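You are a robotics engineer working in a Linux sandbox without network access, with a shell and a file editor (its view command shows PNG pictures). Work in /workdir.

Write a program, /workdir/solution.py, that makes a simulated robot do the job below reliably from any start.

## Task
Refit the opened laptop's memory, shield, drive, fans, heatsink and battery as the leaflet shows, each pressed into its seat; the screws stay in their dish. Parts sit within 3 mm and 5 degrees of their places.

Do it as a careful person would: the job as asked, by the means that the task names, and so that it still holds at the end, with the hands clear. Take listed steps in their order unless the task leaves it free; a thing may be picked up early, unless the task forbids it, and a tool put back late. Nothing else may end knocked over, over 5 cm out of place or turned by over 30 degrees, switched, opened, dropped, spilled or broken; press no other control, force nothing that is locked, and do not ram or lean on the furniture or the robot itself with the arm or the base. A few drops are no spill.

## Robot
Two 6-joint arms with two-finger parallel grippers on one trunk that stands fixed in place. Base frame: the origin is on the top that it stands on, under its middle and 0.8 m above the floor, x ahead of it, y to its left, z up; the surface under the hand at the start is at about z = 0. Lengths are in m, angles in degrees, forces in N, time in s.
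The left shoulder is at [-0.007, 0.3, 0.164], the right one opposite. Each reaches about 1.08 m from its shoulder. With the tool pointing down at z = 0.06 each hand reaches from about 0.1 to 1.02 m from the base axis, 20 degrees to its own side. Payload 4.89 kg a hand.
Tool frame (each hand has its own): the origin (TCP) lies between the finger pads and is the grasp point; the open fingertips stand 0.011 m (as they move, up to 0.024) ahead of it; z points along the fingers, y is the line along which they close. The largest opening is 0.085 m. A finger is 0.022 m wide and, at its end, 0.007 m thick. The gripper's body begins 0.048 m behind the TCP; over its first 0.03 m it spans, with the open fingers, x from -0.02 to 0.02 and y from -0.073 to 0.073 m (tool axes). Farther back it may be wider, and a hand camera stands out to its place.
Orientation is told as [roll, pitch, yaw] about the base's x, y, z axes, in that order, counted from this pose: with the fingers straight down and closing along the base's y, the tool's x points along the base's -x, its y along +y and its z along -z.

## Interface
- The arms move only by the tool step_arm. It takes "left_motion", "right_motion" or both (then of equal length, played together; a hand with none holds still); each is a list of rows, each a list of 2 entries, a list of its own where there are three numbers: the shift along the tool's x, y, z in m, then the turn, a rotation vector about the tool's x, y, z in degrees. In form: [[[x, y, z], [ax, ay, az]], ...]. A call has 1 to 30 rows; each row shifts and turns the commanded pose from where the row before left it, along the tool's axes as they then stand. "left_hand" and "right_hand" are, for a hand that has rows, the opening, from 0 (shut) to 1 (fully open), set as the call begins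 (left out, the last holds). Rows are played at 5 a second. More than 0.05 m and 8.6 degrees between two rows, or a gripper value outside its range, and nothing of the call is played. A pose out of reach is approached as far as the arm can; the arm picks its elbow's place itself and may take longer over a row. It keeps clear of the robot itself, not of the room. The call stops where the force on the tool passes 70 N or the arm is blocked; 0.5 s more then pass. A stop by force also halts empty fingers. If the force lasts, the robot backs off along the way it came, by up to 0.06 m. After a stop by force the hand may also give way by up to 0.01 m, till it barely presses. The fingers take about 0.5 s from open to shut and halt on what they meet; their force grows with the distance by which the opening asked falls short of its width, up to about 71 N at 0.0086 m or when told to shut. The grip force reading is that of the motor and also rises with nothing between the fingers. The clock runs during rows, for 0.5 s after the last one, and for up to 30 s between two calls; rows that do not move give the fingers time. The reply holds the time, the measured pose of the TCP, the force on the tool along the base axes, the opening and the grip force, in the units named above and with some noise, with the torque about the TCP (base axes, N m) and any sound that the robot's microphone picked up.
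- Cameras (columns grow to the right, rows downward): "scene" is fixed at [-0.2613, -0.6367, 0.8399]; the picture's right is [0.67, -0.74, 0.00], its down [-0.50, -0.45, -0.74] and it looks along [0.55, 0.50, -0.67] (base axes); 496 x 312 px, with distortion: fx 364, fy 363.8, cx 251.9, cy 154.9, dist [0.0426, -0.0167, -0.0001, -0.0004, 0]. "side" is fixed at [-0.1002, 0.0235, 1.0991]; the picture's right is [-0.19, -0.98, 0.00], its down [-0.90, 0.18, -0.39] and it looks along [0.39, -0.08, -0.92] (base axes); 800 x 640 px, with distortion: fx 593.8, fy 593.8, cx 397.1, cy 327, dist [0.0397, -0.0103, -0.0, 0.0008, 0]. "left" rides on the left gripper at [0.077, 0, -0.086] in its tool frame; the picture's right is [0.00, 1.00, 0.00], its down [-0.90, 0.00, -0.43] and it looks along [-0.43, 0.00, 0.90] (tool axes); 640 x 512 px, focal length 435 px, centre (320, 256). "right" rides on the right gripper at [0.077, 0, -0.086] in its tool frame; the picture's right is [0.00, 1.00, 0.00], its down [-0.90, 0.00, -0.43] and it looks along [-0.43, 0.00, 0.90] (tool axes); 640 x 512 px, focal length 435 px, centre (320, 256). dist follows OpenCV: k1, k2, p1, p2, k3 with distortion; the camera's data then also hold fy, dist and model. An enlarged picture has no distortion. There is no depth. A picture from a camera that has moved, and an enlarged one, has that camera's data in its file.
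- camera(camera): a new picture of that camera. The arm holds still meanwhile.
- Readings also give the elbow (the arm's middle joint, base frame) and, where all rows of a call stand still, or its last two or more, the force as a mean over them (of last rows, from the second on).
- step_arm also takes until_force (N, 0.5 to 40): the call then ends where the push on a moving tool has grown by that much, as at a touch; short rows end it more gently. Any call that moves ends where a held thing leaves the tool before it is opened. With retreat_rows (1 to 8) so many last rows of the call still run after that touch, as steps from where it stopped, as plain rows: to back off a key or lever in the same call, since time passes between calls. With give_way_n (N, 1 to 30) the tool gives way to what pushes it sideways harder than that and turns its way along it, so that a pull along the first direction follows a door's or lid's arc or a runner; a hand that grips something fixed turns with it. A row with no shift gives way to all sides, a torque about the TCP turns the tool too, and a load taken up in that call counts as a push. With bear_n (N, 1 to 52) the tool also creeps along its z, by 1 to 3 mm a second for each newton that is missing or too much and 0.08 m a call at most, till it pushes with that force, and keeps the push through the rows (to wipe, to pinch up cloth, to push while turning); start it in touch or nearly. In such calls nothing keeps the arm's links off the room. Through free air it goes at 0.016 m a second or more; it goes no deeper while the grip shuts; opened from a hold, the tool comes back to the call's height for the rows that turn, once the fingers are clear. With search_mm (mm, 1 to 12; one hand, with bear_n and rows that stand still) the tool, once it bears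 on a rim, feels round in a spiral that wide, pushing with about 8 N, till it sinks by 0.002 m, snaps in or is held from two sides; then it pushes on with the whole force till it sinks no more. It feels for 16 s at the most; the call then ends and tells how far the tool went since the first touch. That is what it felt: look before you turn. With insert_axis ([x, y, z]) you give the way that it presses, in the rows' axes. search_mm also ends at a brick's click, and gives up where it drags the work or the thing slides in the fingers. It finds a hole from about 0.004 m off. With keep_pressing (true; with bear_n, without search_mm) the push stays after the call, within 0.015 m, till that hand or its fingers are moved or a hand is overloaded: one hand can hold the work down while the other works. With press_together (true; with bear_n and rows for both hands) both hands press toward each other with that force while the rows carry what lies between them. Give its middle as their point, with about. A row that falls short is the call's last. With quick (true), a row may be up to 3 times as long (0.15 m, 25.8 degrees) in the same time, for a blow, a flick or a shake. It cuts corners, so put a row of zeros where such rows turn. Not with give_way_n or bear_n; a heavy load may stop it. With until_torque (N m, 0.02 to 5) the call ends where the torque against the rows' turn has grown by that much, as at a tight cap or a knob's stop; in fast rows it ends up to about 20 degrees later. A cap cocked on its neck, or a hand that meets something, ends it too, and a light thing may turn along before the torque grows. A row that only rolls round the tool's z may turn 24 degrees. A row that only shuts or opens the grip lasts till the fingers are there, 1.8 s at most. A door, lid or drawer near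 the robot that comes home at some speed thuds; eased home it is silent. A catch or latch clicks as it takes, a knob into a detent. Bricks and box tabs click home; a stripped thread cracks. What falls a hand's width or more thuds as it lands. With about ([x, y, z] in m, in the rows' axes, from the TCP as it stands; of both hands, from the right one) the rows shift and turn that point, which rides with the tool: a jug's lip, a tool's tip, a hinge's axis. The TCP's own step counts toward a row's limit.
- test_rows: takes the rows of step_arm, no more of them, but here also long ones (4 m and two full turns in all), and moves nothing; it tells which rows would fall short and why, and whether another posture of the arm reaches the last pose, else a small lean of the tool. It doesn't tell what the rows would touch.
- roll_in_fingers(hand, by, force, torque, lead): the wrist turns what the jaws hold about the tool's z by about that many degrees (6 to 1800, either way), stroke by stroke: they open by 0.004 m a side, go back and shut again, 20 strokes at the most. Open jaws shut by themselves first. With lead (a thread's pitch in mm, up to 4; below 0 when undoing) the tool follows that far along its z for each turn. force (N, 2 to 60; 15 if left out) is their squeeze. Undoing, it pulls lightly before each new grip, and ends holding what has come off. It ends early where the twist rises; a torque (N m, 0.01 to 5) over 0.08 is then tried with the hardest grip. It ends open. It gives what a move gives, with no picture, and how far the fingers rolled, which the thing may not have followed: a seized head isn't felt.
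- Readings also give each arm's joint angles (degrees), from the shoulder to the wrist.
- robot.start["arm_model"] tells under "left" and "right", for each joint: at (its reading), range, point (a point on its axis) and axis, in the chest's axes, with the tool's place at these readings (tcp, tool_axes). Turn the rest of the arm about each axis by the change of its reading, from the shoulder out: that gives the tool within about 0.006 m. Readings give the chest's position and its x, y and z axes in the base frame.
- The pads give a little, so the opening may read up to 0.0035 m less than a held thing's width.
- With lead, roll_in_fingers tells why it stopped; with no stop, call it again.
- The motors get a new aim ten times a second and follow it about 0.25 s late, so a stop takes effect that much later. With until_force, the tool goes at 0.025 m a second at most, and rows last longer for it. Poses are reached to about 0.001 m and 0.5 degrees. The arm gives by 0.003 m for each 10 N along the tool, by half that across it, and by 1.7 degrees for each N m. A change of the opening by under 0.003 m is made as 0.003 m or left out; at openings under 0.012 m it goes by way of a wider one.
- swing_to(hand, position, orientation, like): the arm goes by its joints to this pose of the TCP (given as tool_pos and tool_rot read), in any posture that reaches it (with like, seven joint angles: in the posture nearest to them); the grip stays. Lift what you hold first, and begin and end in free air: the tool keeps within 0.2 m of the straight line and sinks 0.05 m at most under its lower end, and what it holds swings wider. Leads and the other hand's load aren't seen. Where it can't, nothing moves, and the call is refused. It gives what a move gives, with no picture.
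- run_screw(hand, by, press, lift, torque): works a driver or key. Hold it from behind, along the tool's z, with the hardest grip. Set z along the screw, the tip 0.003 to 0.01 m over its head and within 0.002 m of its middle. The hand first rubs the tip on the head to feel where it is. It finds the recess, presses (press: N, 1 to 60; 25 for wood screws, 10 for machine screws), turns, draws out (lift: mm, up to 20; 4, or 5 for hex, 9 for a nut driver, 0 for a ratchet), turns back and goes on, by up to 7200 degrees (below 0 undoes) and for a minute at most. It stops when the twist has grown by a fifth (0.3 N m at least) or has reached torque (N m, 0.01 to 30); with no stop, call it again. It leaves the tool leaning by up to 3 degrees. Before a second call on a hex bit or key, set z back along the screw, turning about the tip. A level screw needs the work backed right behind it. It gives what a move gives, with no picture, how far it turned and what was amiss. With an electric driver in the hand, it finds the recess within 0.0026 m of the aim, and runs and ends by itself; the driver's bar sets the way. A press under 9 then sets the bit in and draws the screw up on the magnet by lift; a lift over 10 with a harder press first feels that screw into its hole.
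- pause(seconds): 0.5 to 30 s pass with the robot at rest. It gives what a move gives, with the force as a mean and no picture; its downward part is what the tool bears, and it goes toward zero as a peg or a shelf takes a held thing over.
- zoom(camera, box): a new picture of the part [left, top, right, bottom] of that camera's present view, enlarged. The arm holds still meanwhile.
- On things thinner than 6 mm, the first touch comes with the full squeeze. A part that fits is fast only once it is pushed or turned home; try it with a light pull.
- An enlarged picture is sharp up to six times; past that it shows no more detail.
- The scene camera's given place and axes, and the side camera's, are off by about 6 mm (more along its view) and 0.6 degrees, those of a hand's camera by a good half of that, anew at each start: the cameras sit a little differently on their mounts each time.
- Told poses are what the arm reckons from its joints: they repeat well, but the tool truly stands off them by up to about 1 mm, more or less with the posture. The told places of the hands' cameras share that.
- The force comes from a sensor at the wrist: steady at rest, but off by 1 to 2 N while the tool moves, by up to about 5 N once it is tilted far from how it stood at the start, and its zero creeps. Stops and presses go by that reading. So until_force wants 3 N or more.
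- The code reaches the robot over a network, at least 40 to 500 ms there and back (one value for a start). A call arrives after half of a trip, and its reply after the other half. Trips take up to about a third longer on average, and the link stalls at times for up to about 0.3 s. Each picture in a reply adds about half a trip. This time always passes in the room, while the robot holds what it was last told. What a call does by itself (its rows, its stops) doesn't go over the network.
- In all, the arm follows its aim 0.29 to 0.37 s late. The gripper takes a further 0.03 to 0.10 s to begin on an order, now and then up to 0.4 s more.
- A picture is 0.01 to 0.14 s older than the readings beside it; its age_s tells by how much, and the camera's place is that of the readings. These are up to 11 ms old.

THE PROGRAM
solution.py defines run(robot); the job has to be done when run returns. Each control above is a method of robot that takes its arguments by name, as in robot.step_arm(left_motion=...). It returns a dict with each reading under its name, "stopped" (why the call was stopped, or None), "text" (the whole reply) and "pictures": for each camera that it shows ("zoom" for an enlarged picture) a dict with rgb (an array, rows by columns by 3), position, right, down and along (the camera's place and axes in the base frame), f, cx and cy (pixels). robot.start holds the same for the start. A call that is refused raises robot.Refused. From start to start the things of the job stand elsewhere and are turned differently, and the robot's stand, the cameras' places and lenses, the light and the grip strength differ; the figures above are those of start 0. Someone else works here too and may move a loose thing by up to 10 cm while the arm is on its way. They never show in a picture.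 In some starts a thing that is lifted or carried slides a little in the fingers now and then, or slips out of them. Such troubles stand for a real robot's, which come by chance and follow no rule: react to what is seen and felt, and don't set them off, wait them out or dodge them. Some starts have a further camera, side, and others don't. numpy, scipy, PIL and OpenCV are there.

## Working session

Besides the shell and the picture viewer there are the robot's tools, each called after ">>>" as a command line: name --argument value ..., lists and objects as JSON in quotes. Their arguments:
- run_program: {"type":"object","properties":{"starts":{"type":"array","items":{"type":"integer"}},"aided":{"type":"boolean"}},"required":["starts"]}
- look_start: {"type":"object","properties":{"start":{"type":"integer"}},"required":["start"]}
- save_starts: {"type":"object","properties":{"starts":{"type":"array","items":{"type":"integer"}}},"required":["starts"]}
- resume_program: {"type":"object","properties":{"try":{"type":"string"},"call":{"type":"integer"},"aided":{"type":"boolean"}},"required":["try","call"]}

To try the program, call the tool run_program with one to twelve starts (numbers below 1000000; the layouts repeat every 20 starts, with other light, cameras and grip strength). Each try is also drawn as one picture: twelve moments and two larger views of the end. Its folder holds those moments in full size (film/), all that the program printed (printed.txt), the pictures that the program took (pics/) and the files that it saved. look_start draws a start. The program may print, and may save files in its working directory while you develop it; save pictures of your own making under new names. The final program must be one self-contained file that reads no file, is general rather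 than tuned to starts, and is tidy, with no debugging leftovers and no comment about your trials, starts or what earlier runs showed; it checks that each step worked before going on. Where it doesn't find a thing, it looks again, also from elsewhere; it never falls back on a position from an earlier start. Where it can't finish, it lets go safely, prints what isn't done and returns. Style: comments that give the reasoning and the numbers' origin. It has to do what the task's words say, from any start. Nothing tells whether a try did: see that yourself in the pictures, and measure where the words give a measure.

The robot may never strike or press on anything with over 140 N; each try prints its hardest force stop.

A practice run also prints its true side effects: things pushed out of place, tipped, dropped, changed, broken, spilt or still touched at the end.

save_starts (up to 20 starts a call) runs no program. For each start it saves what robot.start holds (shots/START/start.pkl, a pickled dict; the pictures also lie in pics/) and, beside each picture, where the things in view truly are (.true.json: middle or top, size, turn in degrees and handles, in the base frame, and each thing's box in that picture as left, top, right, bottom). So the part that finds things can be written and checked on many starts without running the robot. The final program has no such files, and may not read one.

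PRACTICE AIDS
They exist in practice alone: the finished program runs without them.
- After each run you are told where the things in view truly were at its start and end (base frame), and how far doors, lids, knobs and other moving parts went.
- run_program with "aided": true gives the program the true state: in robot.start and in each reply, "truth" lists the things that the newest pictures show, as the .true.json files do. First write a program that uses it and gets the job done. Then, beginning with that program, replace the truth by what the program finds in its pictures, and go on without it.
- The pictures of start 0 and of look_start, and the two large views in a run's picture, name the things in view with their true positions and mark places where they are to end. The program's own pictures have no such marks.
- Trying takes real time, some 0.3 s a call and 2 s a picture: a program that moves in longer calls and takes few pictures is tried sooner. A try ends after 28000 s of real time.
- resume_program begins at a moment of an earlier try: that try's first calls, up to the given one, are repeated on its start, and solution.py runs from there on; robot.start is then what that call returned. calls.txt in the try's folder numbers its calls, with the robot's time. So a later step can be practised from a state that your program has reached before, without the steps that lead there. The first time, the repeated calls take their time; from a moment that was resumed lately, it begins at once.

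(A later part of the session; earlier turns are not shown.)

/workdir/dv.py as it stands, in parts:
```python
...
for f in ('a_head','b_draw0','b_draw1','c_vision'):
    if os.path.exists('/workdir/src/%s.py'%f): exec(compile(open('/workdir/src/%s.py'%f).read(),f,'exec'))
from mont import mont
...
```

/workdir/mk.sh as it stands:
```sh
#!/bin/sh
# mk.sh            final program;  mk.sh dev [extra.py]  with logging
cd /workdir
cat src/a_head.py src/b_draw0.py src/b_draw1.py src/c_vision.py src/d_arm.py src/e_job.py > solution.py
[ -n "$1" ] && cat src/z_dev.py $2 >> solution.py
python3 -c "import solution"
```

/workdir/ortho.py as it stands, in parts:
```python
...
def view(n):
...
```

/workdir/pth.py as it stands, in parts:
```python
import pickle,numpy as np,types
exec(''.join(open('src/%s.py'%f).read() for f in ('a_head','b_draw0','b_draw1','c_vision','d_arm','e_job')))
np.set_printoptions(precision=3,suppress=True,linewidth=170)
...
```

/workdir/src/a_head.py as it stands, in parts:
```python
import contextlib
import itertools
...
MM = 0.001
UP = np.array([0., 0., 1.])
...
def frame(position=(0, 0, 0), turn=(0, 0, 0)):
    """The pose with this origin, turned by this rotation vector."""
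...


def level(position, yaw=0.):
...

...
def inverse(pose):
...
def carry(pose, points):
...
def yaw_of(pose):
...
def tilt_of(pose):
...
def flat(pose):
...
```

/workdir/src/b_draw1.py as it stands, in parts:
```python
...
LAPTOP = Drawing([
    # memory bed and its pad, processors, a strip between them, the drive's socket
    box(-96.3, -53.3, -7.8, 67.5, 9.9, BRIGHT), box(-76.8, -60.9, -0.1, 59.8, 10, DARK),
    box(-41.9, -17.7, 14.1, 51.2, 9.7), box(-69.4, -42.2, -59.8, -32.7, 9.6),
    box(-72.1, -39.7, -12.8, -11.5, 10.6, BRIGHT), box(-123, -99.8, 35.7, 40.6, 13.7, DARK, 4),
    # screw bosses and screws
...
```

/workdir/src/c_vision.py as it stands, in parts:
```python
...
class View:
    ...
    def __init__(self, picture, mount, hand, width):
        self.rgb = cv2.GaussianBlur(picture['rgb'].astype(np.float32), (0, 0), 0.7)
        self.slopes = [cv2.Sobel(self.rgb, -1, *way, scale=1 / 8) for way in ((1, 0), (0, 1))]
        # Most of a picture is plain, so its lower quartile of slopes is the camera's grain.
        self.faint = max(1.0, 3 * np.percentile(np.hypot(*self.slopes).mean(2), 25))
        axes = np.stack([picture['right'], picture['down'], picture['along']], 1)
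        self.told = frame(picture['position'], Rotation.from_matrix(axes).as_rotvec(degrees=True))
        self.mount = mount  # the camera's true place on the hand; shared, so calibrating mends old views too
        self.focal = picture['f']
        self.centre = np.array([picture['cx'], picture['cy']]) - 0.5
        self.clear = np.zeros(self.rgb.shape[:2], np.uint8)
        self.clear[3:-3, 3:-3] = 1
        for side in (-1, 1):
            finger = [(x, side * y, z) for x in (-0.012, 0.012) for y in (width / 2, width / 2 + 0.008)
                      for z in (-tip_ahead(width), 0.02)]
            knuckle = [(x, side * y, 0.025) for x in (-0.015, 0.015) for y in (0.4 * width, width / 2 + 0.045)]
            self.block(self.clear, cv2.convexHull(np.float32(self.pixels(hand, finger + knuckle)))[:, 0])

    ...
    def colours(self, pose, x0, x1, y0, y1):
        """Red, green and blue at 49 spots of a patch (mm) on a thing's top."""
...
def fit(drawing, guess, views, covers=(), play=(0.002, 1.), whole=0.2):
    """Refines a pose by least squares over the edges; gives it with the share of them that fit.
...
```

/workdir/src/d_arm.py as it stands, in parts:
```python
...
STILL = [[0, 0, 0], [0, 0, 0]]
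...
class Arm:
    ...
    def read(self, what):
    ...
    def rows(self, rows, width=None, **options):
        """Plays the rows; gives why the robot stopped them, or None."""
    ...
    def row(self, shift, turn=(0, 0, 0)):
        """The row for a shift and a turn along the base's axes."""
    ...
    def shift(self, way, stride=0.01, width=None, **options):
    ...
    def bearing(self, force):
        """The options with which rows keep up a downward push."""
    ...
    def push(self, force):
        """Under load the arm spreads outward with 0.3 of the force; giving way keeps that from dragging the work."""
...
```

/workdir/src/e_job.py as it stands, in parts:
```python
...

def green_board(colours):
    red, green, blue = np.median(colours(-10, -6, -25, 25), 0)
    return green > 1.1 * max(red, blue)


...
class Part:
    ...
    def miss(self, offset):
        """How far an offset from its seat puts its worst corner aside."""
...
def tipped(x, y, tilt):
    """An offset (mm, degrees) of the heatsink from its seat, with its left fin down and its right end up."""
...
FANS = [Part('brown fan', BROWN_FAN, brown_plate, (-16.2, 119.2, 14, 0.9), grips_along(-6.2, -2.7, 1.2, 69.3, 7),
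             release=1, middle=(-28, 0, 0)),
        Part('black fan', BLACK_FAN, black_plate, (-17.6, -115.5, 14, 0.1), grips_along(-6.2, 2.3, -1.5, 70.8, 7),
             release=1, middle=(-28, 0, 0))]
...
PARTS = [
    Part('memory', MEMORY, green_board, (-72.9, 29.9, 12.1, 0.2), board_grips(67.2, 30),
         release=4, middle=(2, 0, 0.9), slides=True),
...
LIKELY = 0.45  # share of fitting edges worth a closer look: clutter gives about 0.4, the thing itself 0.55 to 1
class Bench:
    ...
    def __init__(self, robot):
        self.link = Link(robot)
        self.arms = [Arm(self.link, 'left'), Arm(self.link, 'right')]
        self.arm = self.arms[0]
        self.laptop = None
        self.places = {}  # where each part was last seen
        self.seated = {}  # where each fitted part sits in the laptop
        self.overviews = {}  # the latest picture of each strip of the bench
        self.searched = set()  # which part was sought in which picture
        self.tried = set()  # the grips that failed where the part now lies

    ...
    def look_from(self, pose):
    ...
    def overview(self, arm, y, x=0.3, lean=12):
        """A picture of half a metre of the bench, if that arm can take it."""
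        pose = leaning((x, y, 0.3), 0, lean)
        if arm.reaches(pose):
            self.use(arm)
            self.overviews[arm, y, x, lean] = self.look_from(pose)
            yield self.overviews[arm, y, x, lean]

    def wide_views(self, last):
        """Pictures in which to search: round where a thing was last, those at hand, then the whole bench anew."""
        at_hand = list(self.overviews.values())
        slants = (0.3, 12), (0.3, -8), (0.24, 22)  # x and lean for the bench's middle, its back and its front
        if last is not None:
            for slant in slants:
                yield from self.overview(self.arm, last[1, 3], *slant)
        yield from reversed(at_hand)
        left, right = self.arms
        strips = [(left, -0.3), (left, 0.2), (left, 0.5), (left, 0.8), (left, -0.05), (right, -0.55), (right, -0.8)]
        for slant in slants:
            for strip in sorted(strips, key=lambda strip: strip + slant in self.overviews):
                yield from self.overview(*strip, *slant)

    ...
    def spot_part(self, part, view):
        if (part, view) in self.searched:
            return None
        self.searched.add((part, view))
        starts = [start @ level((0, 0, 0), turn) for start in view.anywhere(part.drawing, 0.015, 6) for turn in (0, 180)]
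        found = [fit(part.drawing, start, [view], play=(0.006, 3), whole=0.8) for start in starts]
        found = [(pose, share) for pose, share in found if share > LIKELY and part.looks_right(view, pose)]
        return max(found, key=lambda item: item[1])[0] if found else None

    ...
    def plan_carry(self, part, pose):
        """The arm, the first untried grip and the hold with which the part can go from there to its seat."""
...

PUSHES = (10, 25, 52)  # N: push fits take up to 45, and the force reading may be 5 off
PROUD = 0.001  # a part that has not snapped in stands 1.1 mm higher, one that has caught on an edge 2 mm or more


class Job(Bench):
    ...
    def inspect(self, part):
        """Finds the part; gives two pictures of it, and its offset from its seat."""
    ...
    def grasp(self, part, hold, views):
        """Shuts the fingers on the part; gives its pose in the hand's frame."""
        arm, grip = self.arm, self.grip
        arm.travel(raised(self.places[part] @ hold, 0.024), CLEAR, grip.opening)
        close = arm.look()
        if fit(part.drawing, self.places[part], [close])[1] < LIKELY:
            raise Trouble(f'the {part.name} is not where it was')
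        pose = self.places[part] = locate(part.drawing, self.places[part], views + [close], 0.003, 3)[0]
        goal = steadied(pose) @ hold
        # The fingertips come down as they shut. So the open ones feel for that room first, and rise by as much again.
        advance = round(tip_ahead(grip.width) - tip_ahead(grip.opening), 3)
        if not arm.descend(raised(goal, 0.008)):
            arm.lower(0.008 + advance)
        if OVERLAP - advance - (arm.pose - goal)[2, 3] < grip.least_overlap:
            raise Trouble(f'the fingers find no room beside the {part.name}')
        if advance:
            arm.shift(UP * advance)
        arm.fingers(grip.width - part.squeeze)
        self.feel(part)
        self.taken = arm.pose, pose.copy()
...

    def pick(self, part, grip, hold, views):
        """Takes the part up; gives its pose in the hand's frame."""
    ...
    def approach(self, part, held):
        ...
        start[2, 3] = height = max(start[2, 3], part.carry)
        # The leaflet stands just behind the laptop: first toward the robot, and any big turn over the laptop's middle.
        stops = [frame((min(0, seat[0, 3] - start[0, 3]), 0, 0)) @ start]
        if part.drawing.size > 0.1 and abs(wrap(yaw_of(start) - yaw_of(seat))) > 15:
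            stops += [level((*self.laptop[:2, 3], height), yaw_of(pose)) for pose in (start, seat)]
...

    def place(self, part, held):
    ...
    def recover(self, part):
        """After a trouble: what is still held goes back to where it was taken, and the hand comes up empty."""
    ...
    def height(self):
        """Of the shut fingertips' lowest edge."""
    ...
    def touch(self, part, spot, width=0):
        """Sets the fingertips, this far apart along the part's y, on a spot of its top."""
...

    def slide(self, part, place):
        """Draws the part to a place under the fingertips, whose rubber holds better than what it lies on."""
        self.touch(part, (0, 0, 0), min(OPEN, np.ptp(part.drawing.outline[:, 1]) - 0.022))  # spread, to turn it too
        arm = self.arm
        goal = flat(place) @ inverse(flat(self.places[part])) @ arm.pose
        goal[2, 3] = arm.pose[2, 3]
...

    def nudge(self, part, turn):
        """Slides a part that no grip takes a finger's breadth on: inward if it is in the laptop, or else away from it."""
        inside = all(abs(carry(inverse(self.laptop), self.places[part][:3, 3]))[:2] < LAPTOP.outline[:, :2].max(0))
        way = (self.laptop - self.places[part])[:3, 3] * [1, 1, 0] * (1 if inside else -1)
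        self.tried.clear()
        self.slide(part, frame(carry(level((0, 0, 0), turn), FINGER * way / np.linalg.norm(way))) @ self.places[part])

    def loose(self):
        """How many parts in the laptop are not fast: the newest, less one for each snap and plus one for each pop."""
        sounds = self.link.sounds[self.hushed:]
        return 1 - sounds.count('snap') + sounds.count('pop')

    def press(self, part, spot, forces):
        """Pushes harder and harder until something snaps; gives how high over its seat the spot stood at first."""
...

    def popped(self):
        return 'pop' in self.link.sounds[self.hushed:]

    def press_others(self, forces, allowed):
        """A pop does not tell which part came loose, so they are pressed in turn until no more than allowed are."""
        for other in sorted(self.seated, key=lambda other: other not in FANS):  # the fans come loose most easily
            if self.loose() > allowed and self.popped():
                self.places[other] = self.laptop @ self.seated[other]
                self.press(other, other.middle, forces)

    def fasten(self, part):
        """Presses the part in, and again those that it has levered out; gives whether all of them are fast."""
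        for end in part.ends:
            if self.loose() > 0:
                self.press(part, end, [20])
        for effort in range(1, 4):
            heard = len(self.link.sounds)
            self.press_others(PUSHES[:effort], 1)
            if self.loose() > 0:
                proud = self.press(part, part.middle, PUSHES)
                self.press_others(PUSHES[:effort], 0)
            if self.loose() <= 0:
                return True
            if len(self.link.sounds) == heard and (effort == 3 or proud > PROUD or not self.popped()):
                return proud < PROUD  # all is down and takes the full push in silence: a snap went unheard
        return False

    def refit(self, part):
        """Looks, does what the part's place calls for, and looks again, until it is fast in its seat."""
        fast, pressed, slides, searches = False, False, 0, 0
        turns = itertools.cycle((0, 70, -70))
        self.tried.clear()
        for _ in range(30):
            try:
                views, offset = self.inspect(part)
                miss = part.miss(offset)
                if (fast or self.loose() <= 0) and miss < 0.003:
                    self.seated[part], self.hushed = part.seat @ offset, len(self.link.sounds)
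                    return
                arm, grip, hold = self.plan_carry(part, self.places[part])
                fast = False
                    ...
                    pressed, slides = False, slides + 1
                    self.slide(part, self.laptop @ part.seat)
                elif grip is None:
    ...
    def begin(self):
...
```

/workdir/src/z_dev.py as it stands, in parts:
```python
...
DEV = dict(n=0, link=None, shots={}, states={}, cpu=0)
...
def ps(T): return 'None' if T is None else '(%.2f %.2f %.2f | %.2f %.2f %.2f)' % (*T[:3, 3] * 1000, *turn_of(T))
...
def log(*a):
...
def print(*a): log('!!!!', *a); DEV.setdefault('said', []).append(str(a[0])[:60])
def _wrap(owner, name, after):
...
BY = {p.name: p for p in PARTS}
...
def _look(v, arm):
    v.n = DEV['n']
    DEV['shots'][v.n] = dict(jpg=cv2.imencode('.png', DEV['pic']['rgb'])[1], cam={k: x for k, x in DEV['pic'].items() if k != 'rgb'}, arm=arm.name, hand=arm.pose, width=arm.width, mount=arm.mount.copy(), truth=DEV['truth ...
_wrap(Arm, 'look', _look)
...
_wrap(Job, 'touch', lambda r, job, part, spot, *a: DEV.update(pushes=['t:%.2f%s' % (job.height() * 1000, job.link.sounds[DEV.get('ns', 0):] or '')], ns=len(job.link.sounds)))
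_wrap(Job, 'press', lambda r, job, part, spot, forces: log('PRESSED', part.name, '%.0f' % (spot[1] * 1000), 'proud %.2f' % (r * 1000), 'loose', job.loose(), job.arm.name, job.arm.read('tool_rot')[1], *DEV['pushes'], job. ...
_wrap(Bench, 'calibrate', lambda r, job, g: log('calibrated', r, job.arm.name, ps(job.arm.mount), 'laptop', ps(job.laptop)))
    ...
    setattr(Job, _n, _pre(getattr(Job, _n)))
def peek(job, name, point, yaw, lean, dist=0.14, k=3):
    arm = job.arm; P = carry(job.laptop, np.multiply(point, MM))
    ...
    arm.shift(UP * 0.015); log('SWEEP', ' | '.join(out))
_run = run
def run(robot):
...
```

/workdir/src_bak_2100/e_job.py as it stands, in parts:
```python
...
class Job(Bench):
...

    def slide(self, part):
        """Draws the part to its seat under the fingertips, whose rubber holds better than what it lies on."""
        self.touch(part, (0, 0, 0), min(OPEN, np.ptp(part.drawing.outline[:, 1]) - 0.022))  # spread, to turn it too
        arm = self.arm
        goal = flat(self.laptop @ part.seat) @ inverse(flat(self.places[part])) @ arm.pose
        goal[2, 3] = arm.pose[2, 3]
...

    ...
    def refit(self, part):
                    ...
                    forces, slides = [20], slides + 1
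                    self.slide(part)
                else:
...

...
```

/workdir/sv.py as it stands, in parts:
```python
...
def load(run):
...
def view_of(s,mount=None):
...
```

```bash
cd /workdir && cat > ed.py <<'EOF'
A,C,D,E,Z=['/workdir/src/%s.py'%f for f in('a_head','c_vision','d_arm','e_job','z_dev')]
def sub(f, a, b):
    t=open(f).read(); assert t.count(a)==1, (f, a, t.count(a)); open(f,'w').write(t.replace(a,b))
def cut(f, a, b, new):
    t=open(f).read(); i=t.index(a); j=t.index(b,i) if b else len(t); open(f,'w').write(t[:i]+new+t[j:])
EOF
python3 - <<'EOF'
from ed import *
sub(E,'''def green_board(colours):
    red, green, blue = np.median(colours(-10, -6, -25, 25), 0)
    return green > 1.1 * max(red, blue)
''','''def green_with_label(colours):
    red, green, blue = np.median(colours(-10, -6, -25, 25), 0)
    label, chip = colours(-1, 5, 20, 26), colours(-1, 5, -27, -21)
    return green > 1.1 * max(red, blue) and label.mean() > 1.3 * chip.mean()
''')
sub(E,'MEMORY, green_board,','MEMORY, green_with_label,')
sub(C,'''        self.focal = picture['f']
''','''        self.searched = set()  # the parts that were sought in it
        self.focal = picture['f']
''')
sub(E,'''        self.overviews = {}  # the latest picture of each strip of the bench
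        self.searched = set()  # which part was sought in which picture
''','''        self.overviews = collections.deque(maxlen=6)  # the latest wide pictures of the bench
        self.covered = set()  # the strips of the bench that have been looked at
''')
sub(A,'import contextlib','import collections\nimport contextlib')
sub(E,'''            self.overviews[arm, y, x, lean] = self.look_from(pose)
            yield self.overviews[arm, y, x, lean]
''','''            self.overviews.append(self.look_from(pose))
            self.covered.add((arm, y, x, lean))
            yield self.overviews[-1]
''')
sub(E,'list(self.overviews.values())','list(self.overviews)')
sub(E,'strip + slant in self.overviews','strip + slant in self.covered')
sub(E,'''        if (part, view) in self.searched:
            return None
        self.searched.add((part, view))
''','''        if part in view.searched:
            return None
        view.searched.add(part)
''')
sub(E,'''        if fit(part.drawing, self.places[part], [close])[1] < LIKELY:
''','''        if fit(part.drawing, self.places[part], [close])[1] < 0.5 * fit(part.drawing, self.places[part], views)[1]:
''')
cut(E,'''        # The leaflet stands just behind the laptop: first''','''        if part.drawing.size > 0.1''','''        stops, (x, y, _) = [start], carry(inverse(self.laptop), start[:3, 3])
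        if x > LANE:
            stops += [level(carry(self.laptop, (LANE, along, height)), yaw_of(start)) for along in (y, part.seat[1, 3])]
        # A long part makes any big turn over the laptop's middle.
''')
sub(E,'''PUSHES = (10''','''LANE = 0.12  # from the laptop's middle: parts from behind it pass here, between the leaflet and the antenna lead
PUSHES = (10''')
cut(E,'''    def nudge(''','''    def loose(''','''    def nudge(self, part, turn):
        """Drags a part that no grip takes 30 mm on: off what it leans on, or else away from the laptop's rim."""
        pose = self.places[part]
        inside = all(abs(carry(inverse(self.laptop), pose[:3, 3]))[:2] < LAPTOP.outline[:, :2].max(0))
        way = [1, 1, 0] * (pose[:3, 2] if tilt_of(pose) > 5 else (self.laptop - pose)[:3, 3] * (1 if inside else -1))
        way = carry(level((0, 0, 0), turn), 0.03 * way / np.linalg.norm(way))
        self.tried.clear()
        self.touch(part, (0, 0, 0))
        self.arm.shift(way, 0.003, **self.arm.bearing(4))
        self.places[part] = frame(way / 2) @ pose  # it may or may not have followed
        self.arm.shift(UP * 0.03, 0.005)

''')
sub(E,'''    def slide(self, part, place):
        """Draws the part to a place under''','''    def slide(self, part):
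        """Draws the part to its seat under''')
sub(E,'goal = flat(place) @ inverse','goal = flat(self.laptop @ part.seat) @ inverse')
sub(E,'self.slide(part, self.laptop @ part.seat)','self.slide(part)')
cut(E,'''    def press(self''','''    def refit(''','''    def popped(self):
        return 'pop' in self.link.sounds[self.hushed:]

    def proud(self, part, spot):
        """How high over its seated place the spot under the fingertips stands."""
        return self.height() - carry(self.laptop @ part.seat, spot)[2]

    def bear_down(self, part, spot, forces):
        """Pushes harder and harder until something snaps, and lifts the hand."""
        before, force = self.loose(), 0
        for harder in forces:
            # What is caught on an edge is not forced: if it gave way, the strained arm would strike it home.
            if self.loose() < before or (force and self.proud(part, spot) > CAUGHT):
                break
            force = harder
            self.arm.push(force)
        # Eased off by steps: an arm that springs back all at once drags the part out of its seat again.
        for step in [step for step in (25, 10, 2) if step < force]:
            self.arm.push(step)
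        self.arm.shift(UP * 0.03, 0.005)

    def press(self, part, forces):
        """Presses the part's middle; gives how proud that stood at first."""
        self.touch(part, part.middle)
        proud = self.proud(part, part.middle)
        self.bear_down(part, part.middle, forces)
        return proud

    def press_others(self, effort, allowed):
        """A pop does not tell which part came loose, so they are pressed in turn until no more than allowed are."""
        for other in sorted(self.seated, key=lambda other: other not in FANS):  # the fans come loose most easily
            if self.loose() > allowed and self.popped() and (other in FANS or effort == 3):
                self.places[other] = self.laptop @ self.seated[other]
                self.press(other, PUSHES[:effort])

    def fasten(self, part):
        """Presses the part in, and again those that it has levered out; gives whether all of them are fast."""
        for effort in range(1, 4):
            heard = len(self.link.sounds)
            self.press_others(effort, 1)
            if self.loose() > 0:
                if self.press(part, PUSHES) > PROUD and len(self.link.sounds) == heard:
                    return False
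                self.press_others(effort, 0)
            if self.loose() <= 0:
                return True
            if len(self.link.sounds) == heard and (effort == 3 or not self.popped()):
                return True  # all is down and takes the full push in silence: a snap went unheard
        return False

''')
sub(E,'''PROUD = 0.001  # a part that has not snapped in stands 1.1 mm higher, one that has caught on an edge 2 mm or more
''','''PROUD, CAUGHT = 0.001, 0.0022  # a part that has not snapped in stands 1.1 mm higher, one caught on an edge 2.5 or more
''')
sub(Z,"cv2.imencode('.png', DEV['pic']['rgb'])[1]","cv2.imencode('.jpg', DEV['pic']['rgb'], [1, 95])[1]")
sub(Z,"""_wrap(Job, 'press', lambda r, job, part, spot, forces: log('PRESSED', part.name, '%.0f' % (spot[1] * 1000), 'proud %.2f' % (r * 1000),""",
"""_wrap(Job, 'bear_down', lambda r, job, part, spot, forces: log('PRESSED', part.name, '%.0f' % (spot[1] * 1000), 'proud %.2f' % (float(DEV['pushes'][0][2:].split('[')[0]) - carry(job.laptop @ part.seat, spot)[2] * 1000),""")
t=open(Z).read(); open(Z,'w').write(t[:t.index('def peek(')]+t[t.index('_run = run'):])
EOF
cat > exp.py <<'EOF'

def dev_run(robot):
    rng = np.random.default_rng(int(robot.start['pictures']['left']['rgb'].sum()) % 100000)
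    job = Job(robot); job.begin(); H = BY['heatsink']
    for part in FANS: job.refit(part)
    for cycle in range(6):
        try:
            y, x = rng.choice([-0.3, 0.3]), rng.choice([0, 0.7])
            H.way = [tipped(-6, 0.4, 2.5), tipped(-6, 0.2, 2.5), tipped(x, 0.2, 2.5), tipped(x, y, 1.4)]
            views, off = job.inspect(H); job.tried.clear()
            arm, grip, hold = job.plan_carry(H, job.places[H])
            job.place(H, job.pick(H, grip, hold, views))
            views, off = job.inspect(H); out = ['y%.1f x%.1f' % (y, x), ps(off)]
            if H.miss(off) < 0.005:
                ends = sorted(H.ends, key=lambda e: -carry(off, e)[2])
                for end in ends:
                    h0 = len(job.link.sounds); job.touch(H, end); arm = job.arm; s = np.sign(end[1])
                    o = ['RL'[int(s > 0)], 'v%.1f t%.1f' % ((carry(off, end)[2] - end[2]) * 1000, job.proud(H, end) * 1000)]
                    for way in (0, 0), (0, 2), (2 * s, 0), (0, -3.5), (-3.5 * s, 0), (0, 3):
                        arm.rows([arm.row(np.multiply((*way, 0), MM / 2))] * 2 + [STILL] * 2, **arm.bearing(4))
                        o.append('%.1f' % (job.proud(H, end) * 1000) + ''.join(w[0] for w in job.link.sounds[h0:])); h0 = len(job.link.sounds)
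                        if job.proud(H, end) < 0.0016: break
                    arm.push(10); o.append('/%.1f' % (job.proud(H, end) * 1000)); arm.push(2); o.append('/%.1f' % (job.proud(H, end) * 1000) + ''.join(w[0] for w in job.link.sounds[h0:]))
                    arm.shift(UP * 0.03, 0.005); out.append(' '.join(o))
                job.press_others(2, 1)
                views, off = job.inspect(H); out.append(ps(off))
                if cycle == 5 and H.miss(off) < 0.002: out.append(job.fasten(H))
            log('CYCLE', *out, 'loose', job.loose())
        except Trouble as t:
            print(t); job.recover(H)
EOF
./mk.sh dev exp.py; python3 - <<'EOF'
from sv import *
import pth
for run in ('89_3','89_5','89_9','89_2','83_20','83_22','83_32','83_28'):
    S=load(run); o=[]
    for n,s in S.items():
        for f in s['fits'][-1:]:
            if f['name']=='MEMORY' and f['share']>0.45 and len(o)<14:
                v=view_of(s); o.append('%.1f'%(v.colours(f['pose'],-1,5,20,26).mean()/v.colours(f['pose'],-1,5,-27,-21).mean()))
    print(run,*o)
EOF
```

```text
89_3 1.7 1.8 2.7 2.6 0.6 0.5 0.4 0.6 0.5 0.5 0.6 0.6 0.5 0.7
89_5 2.2 2.0 2.8 2.4 2.8 4.8 2.2 3.6 3.4 2.1 2.7 2.9 2.9
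89_9 2.1 2.0 2.8 2.5 1.6 2.5 2.7 2.1 3.0 3.7 2.0 2.3 3.0 2.8
Traceback (most recent call last):
  File "<stdin>", line 4, in <module>
  File "/workdir/sv.py", line 6, in load
    r=str(run).split('_'); d=glob.glob('/workdir/runs/%03d_start%s'%(int(r[0]),r[1] if r[1:] else '*'))[0]; return pickle.load(open(d+'/shots.pkl','rb'))
                                                                                                                               ~~~~^^^^^^^^^^^^^^^^^^^^^
FileNotFoundError: [Errno 2] No such file or directory: '/workdir/runs/089_start2/shots.pkl'
```

```bash
cd /workdir && sed -i 's/label.mean() > 1.3 \* chip.mean()/label.mean() > 1.1 * chip.mean()/' src/e_job.py && ./mk.sh dev exp.py; (while true; do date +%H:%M; free -m | sed -n 2p; ps -eo rss,pcpu,args --sort=-rss | head -3 | cut -c1-80; sleep 600; done > mem.txt 2>&1 &)
```

```text
(no output)
```

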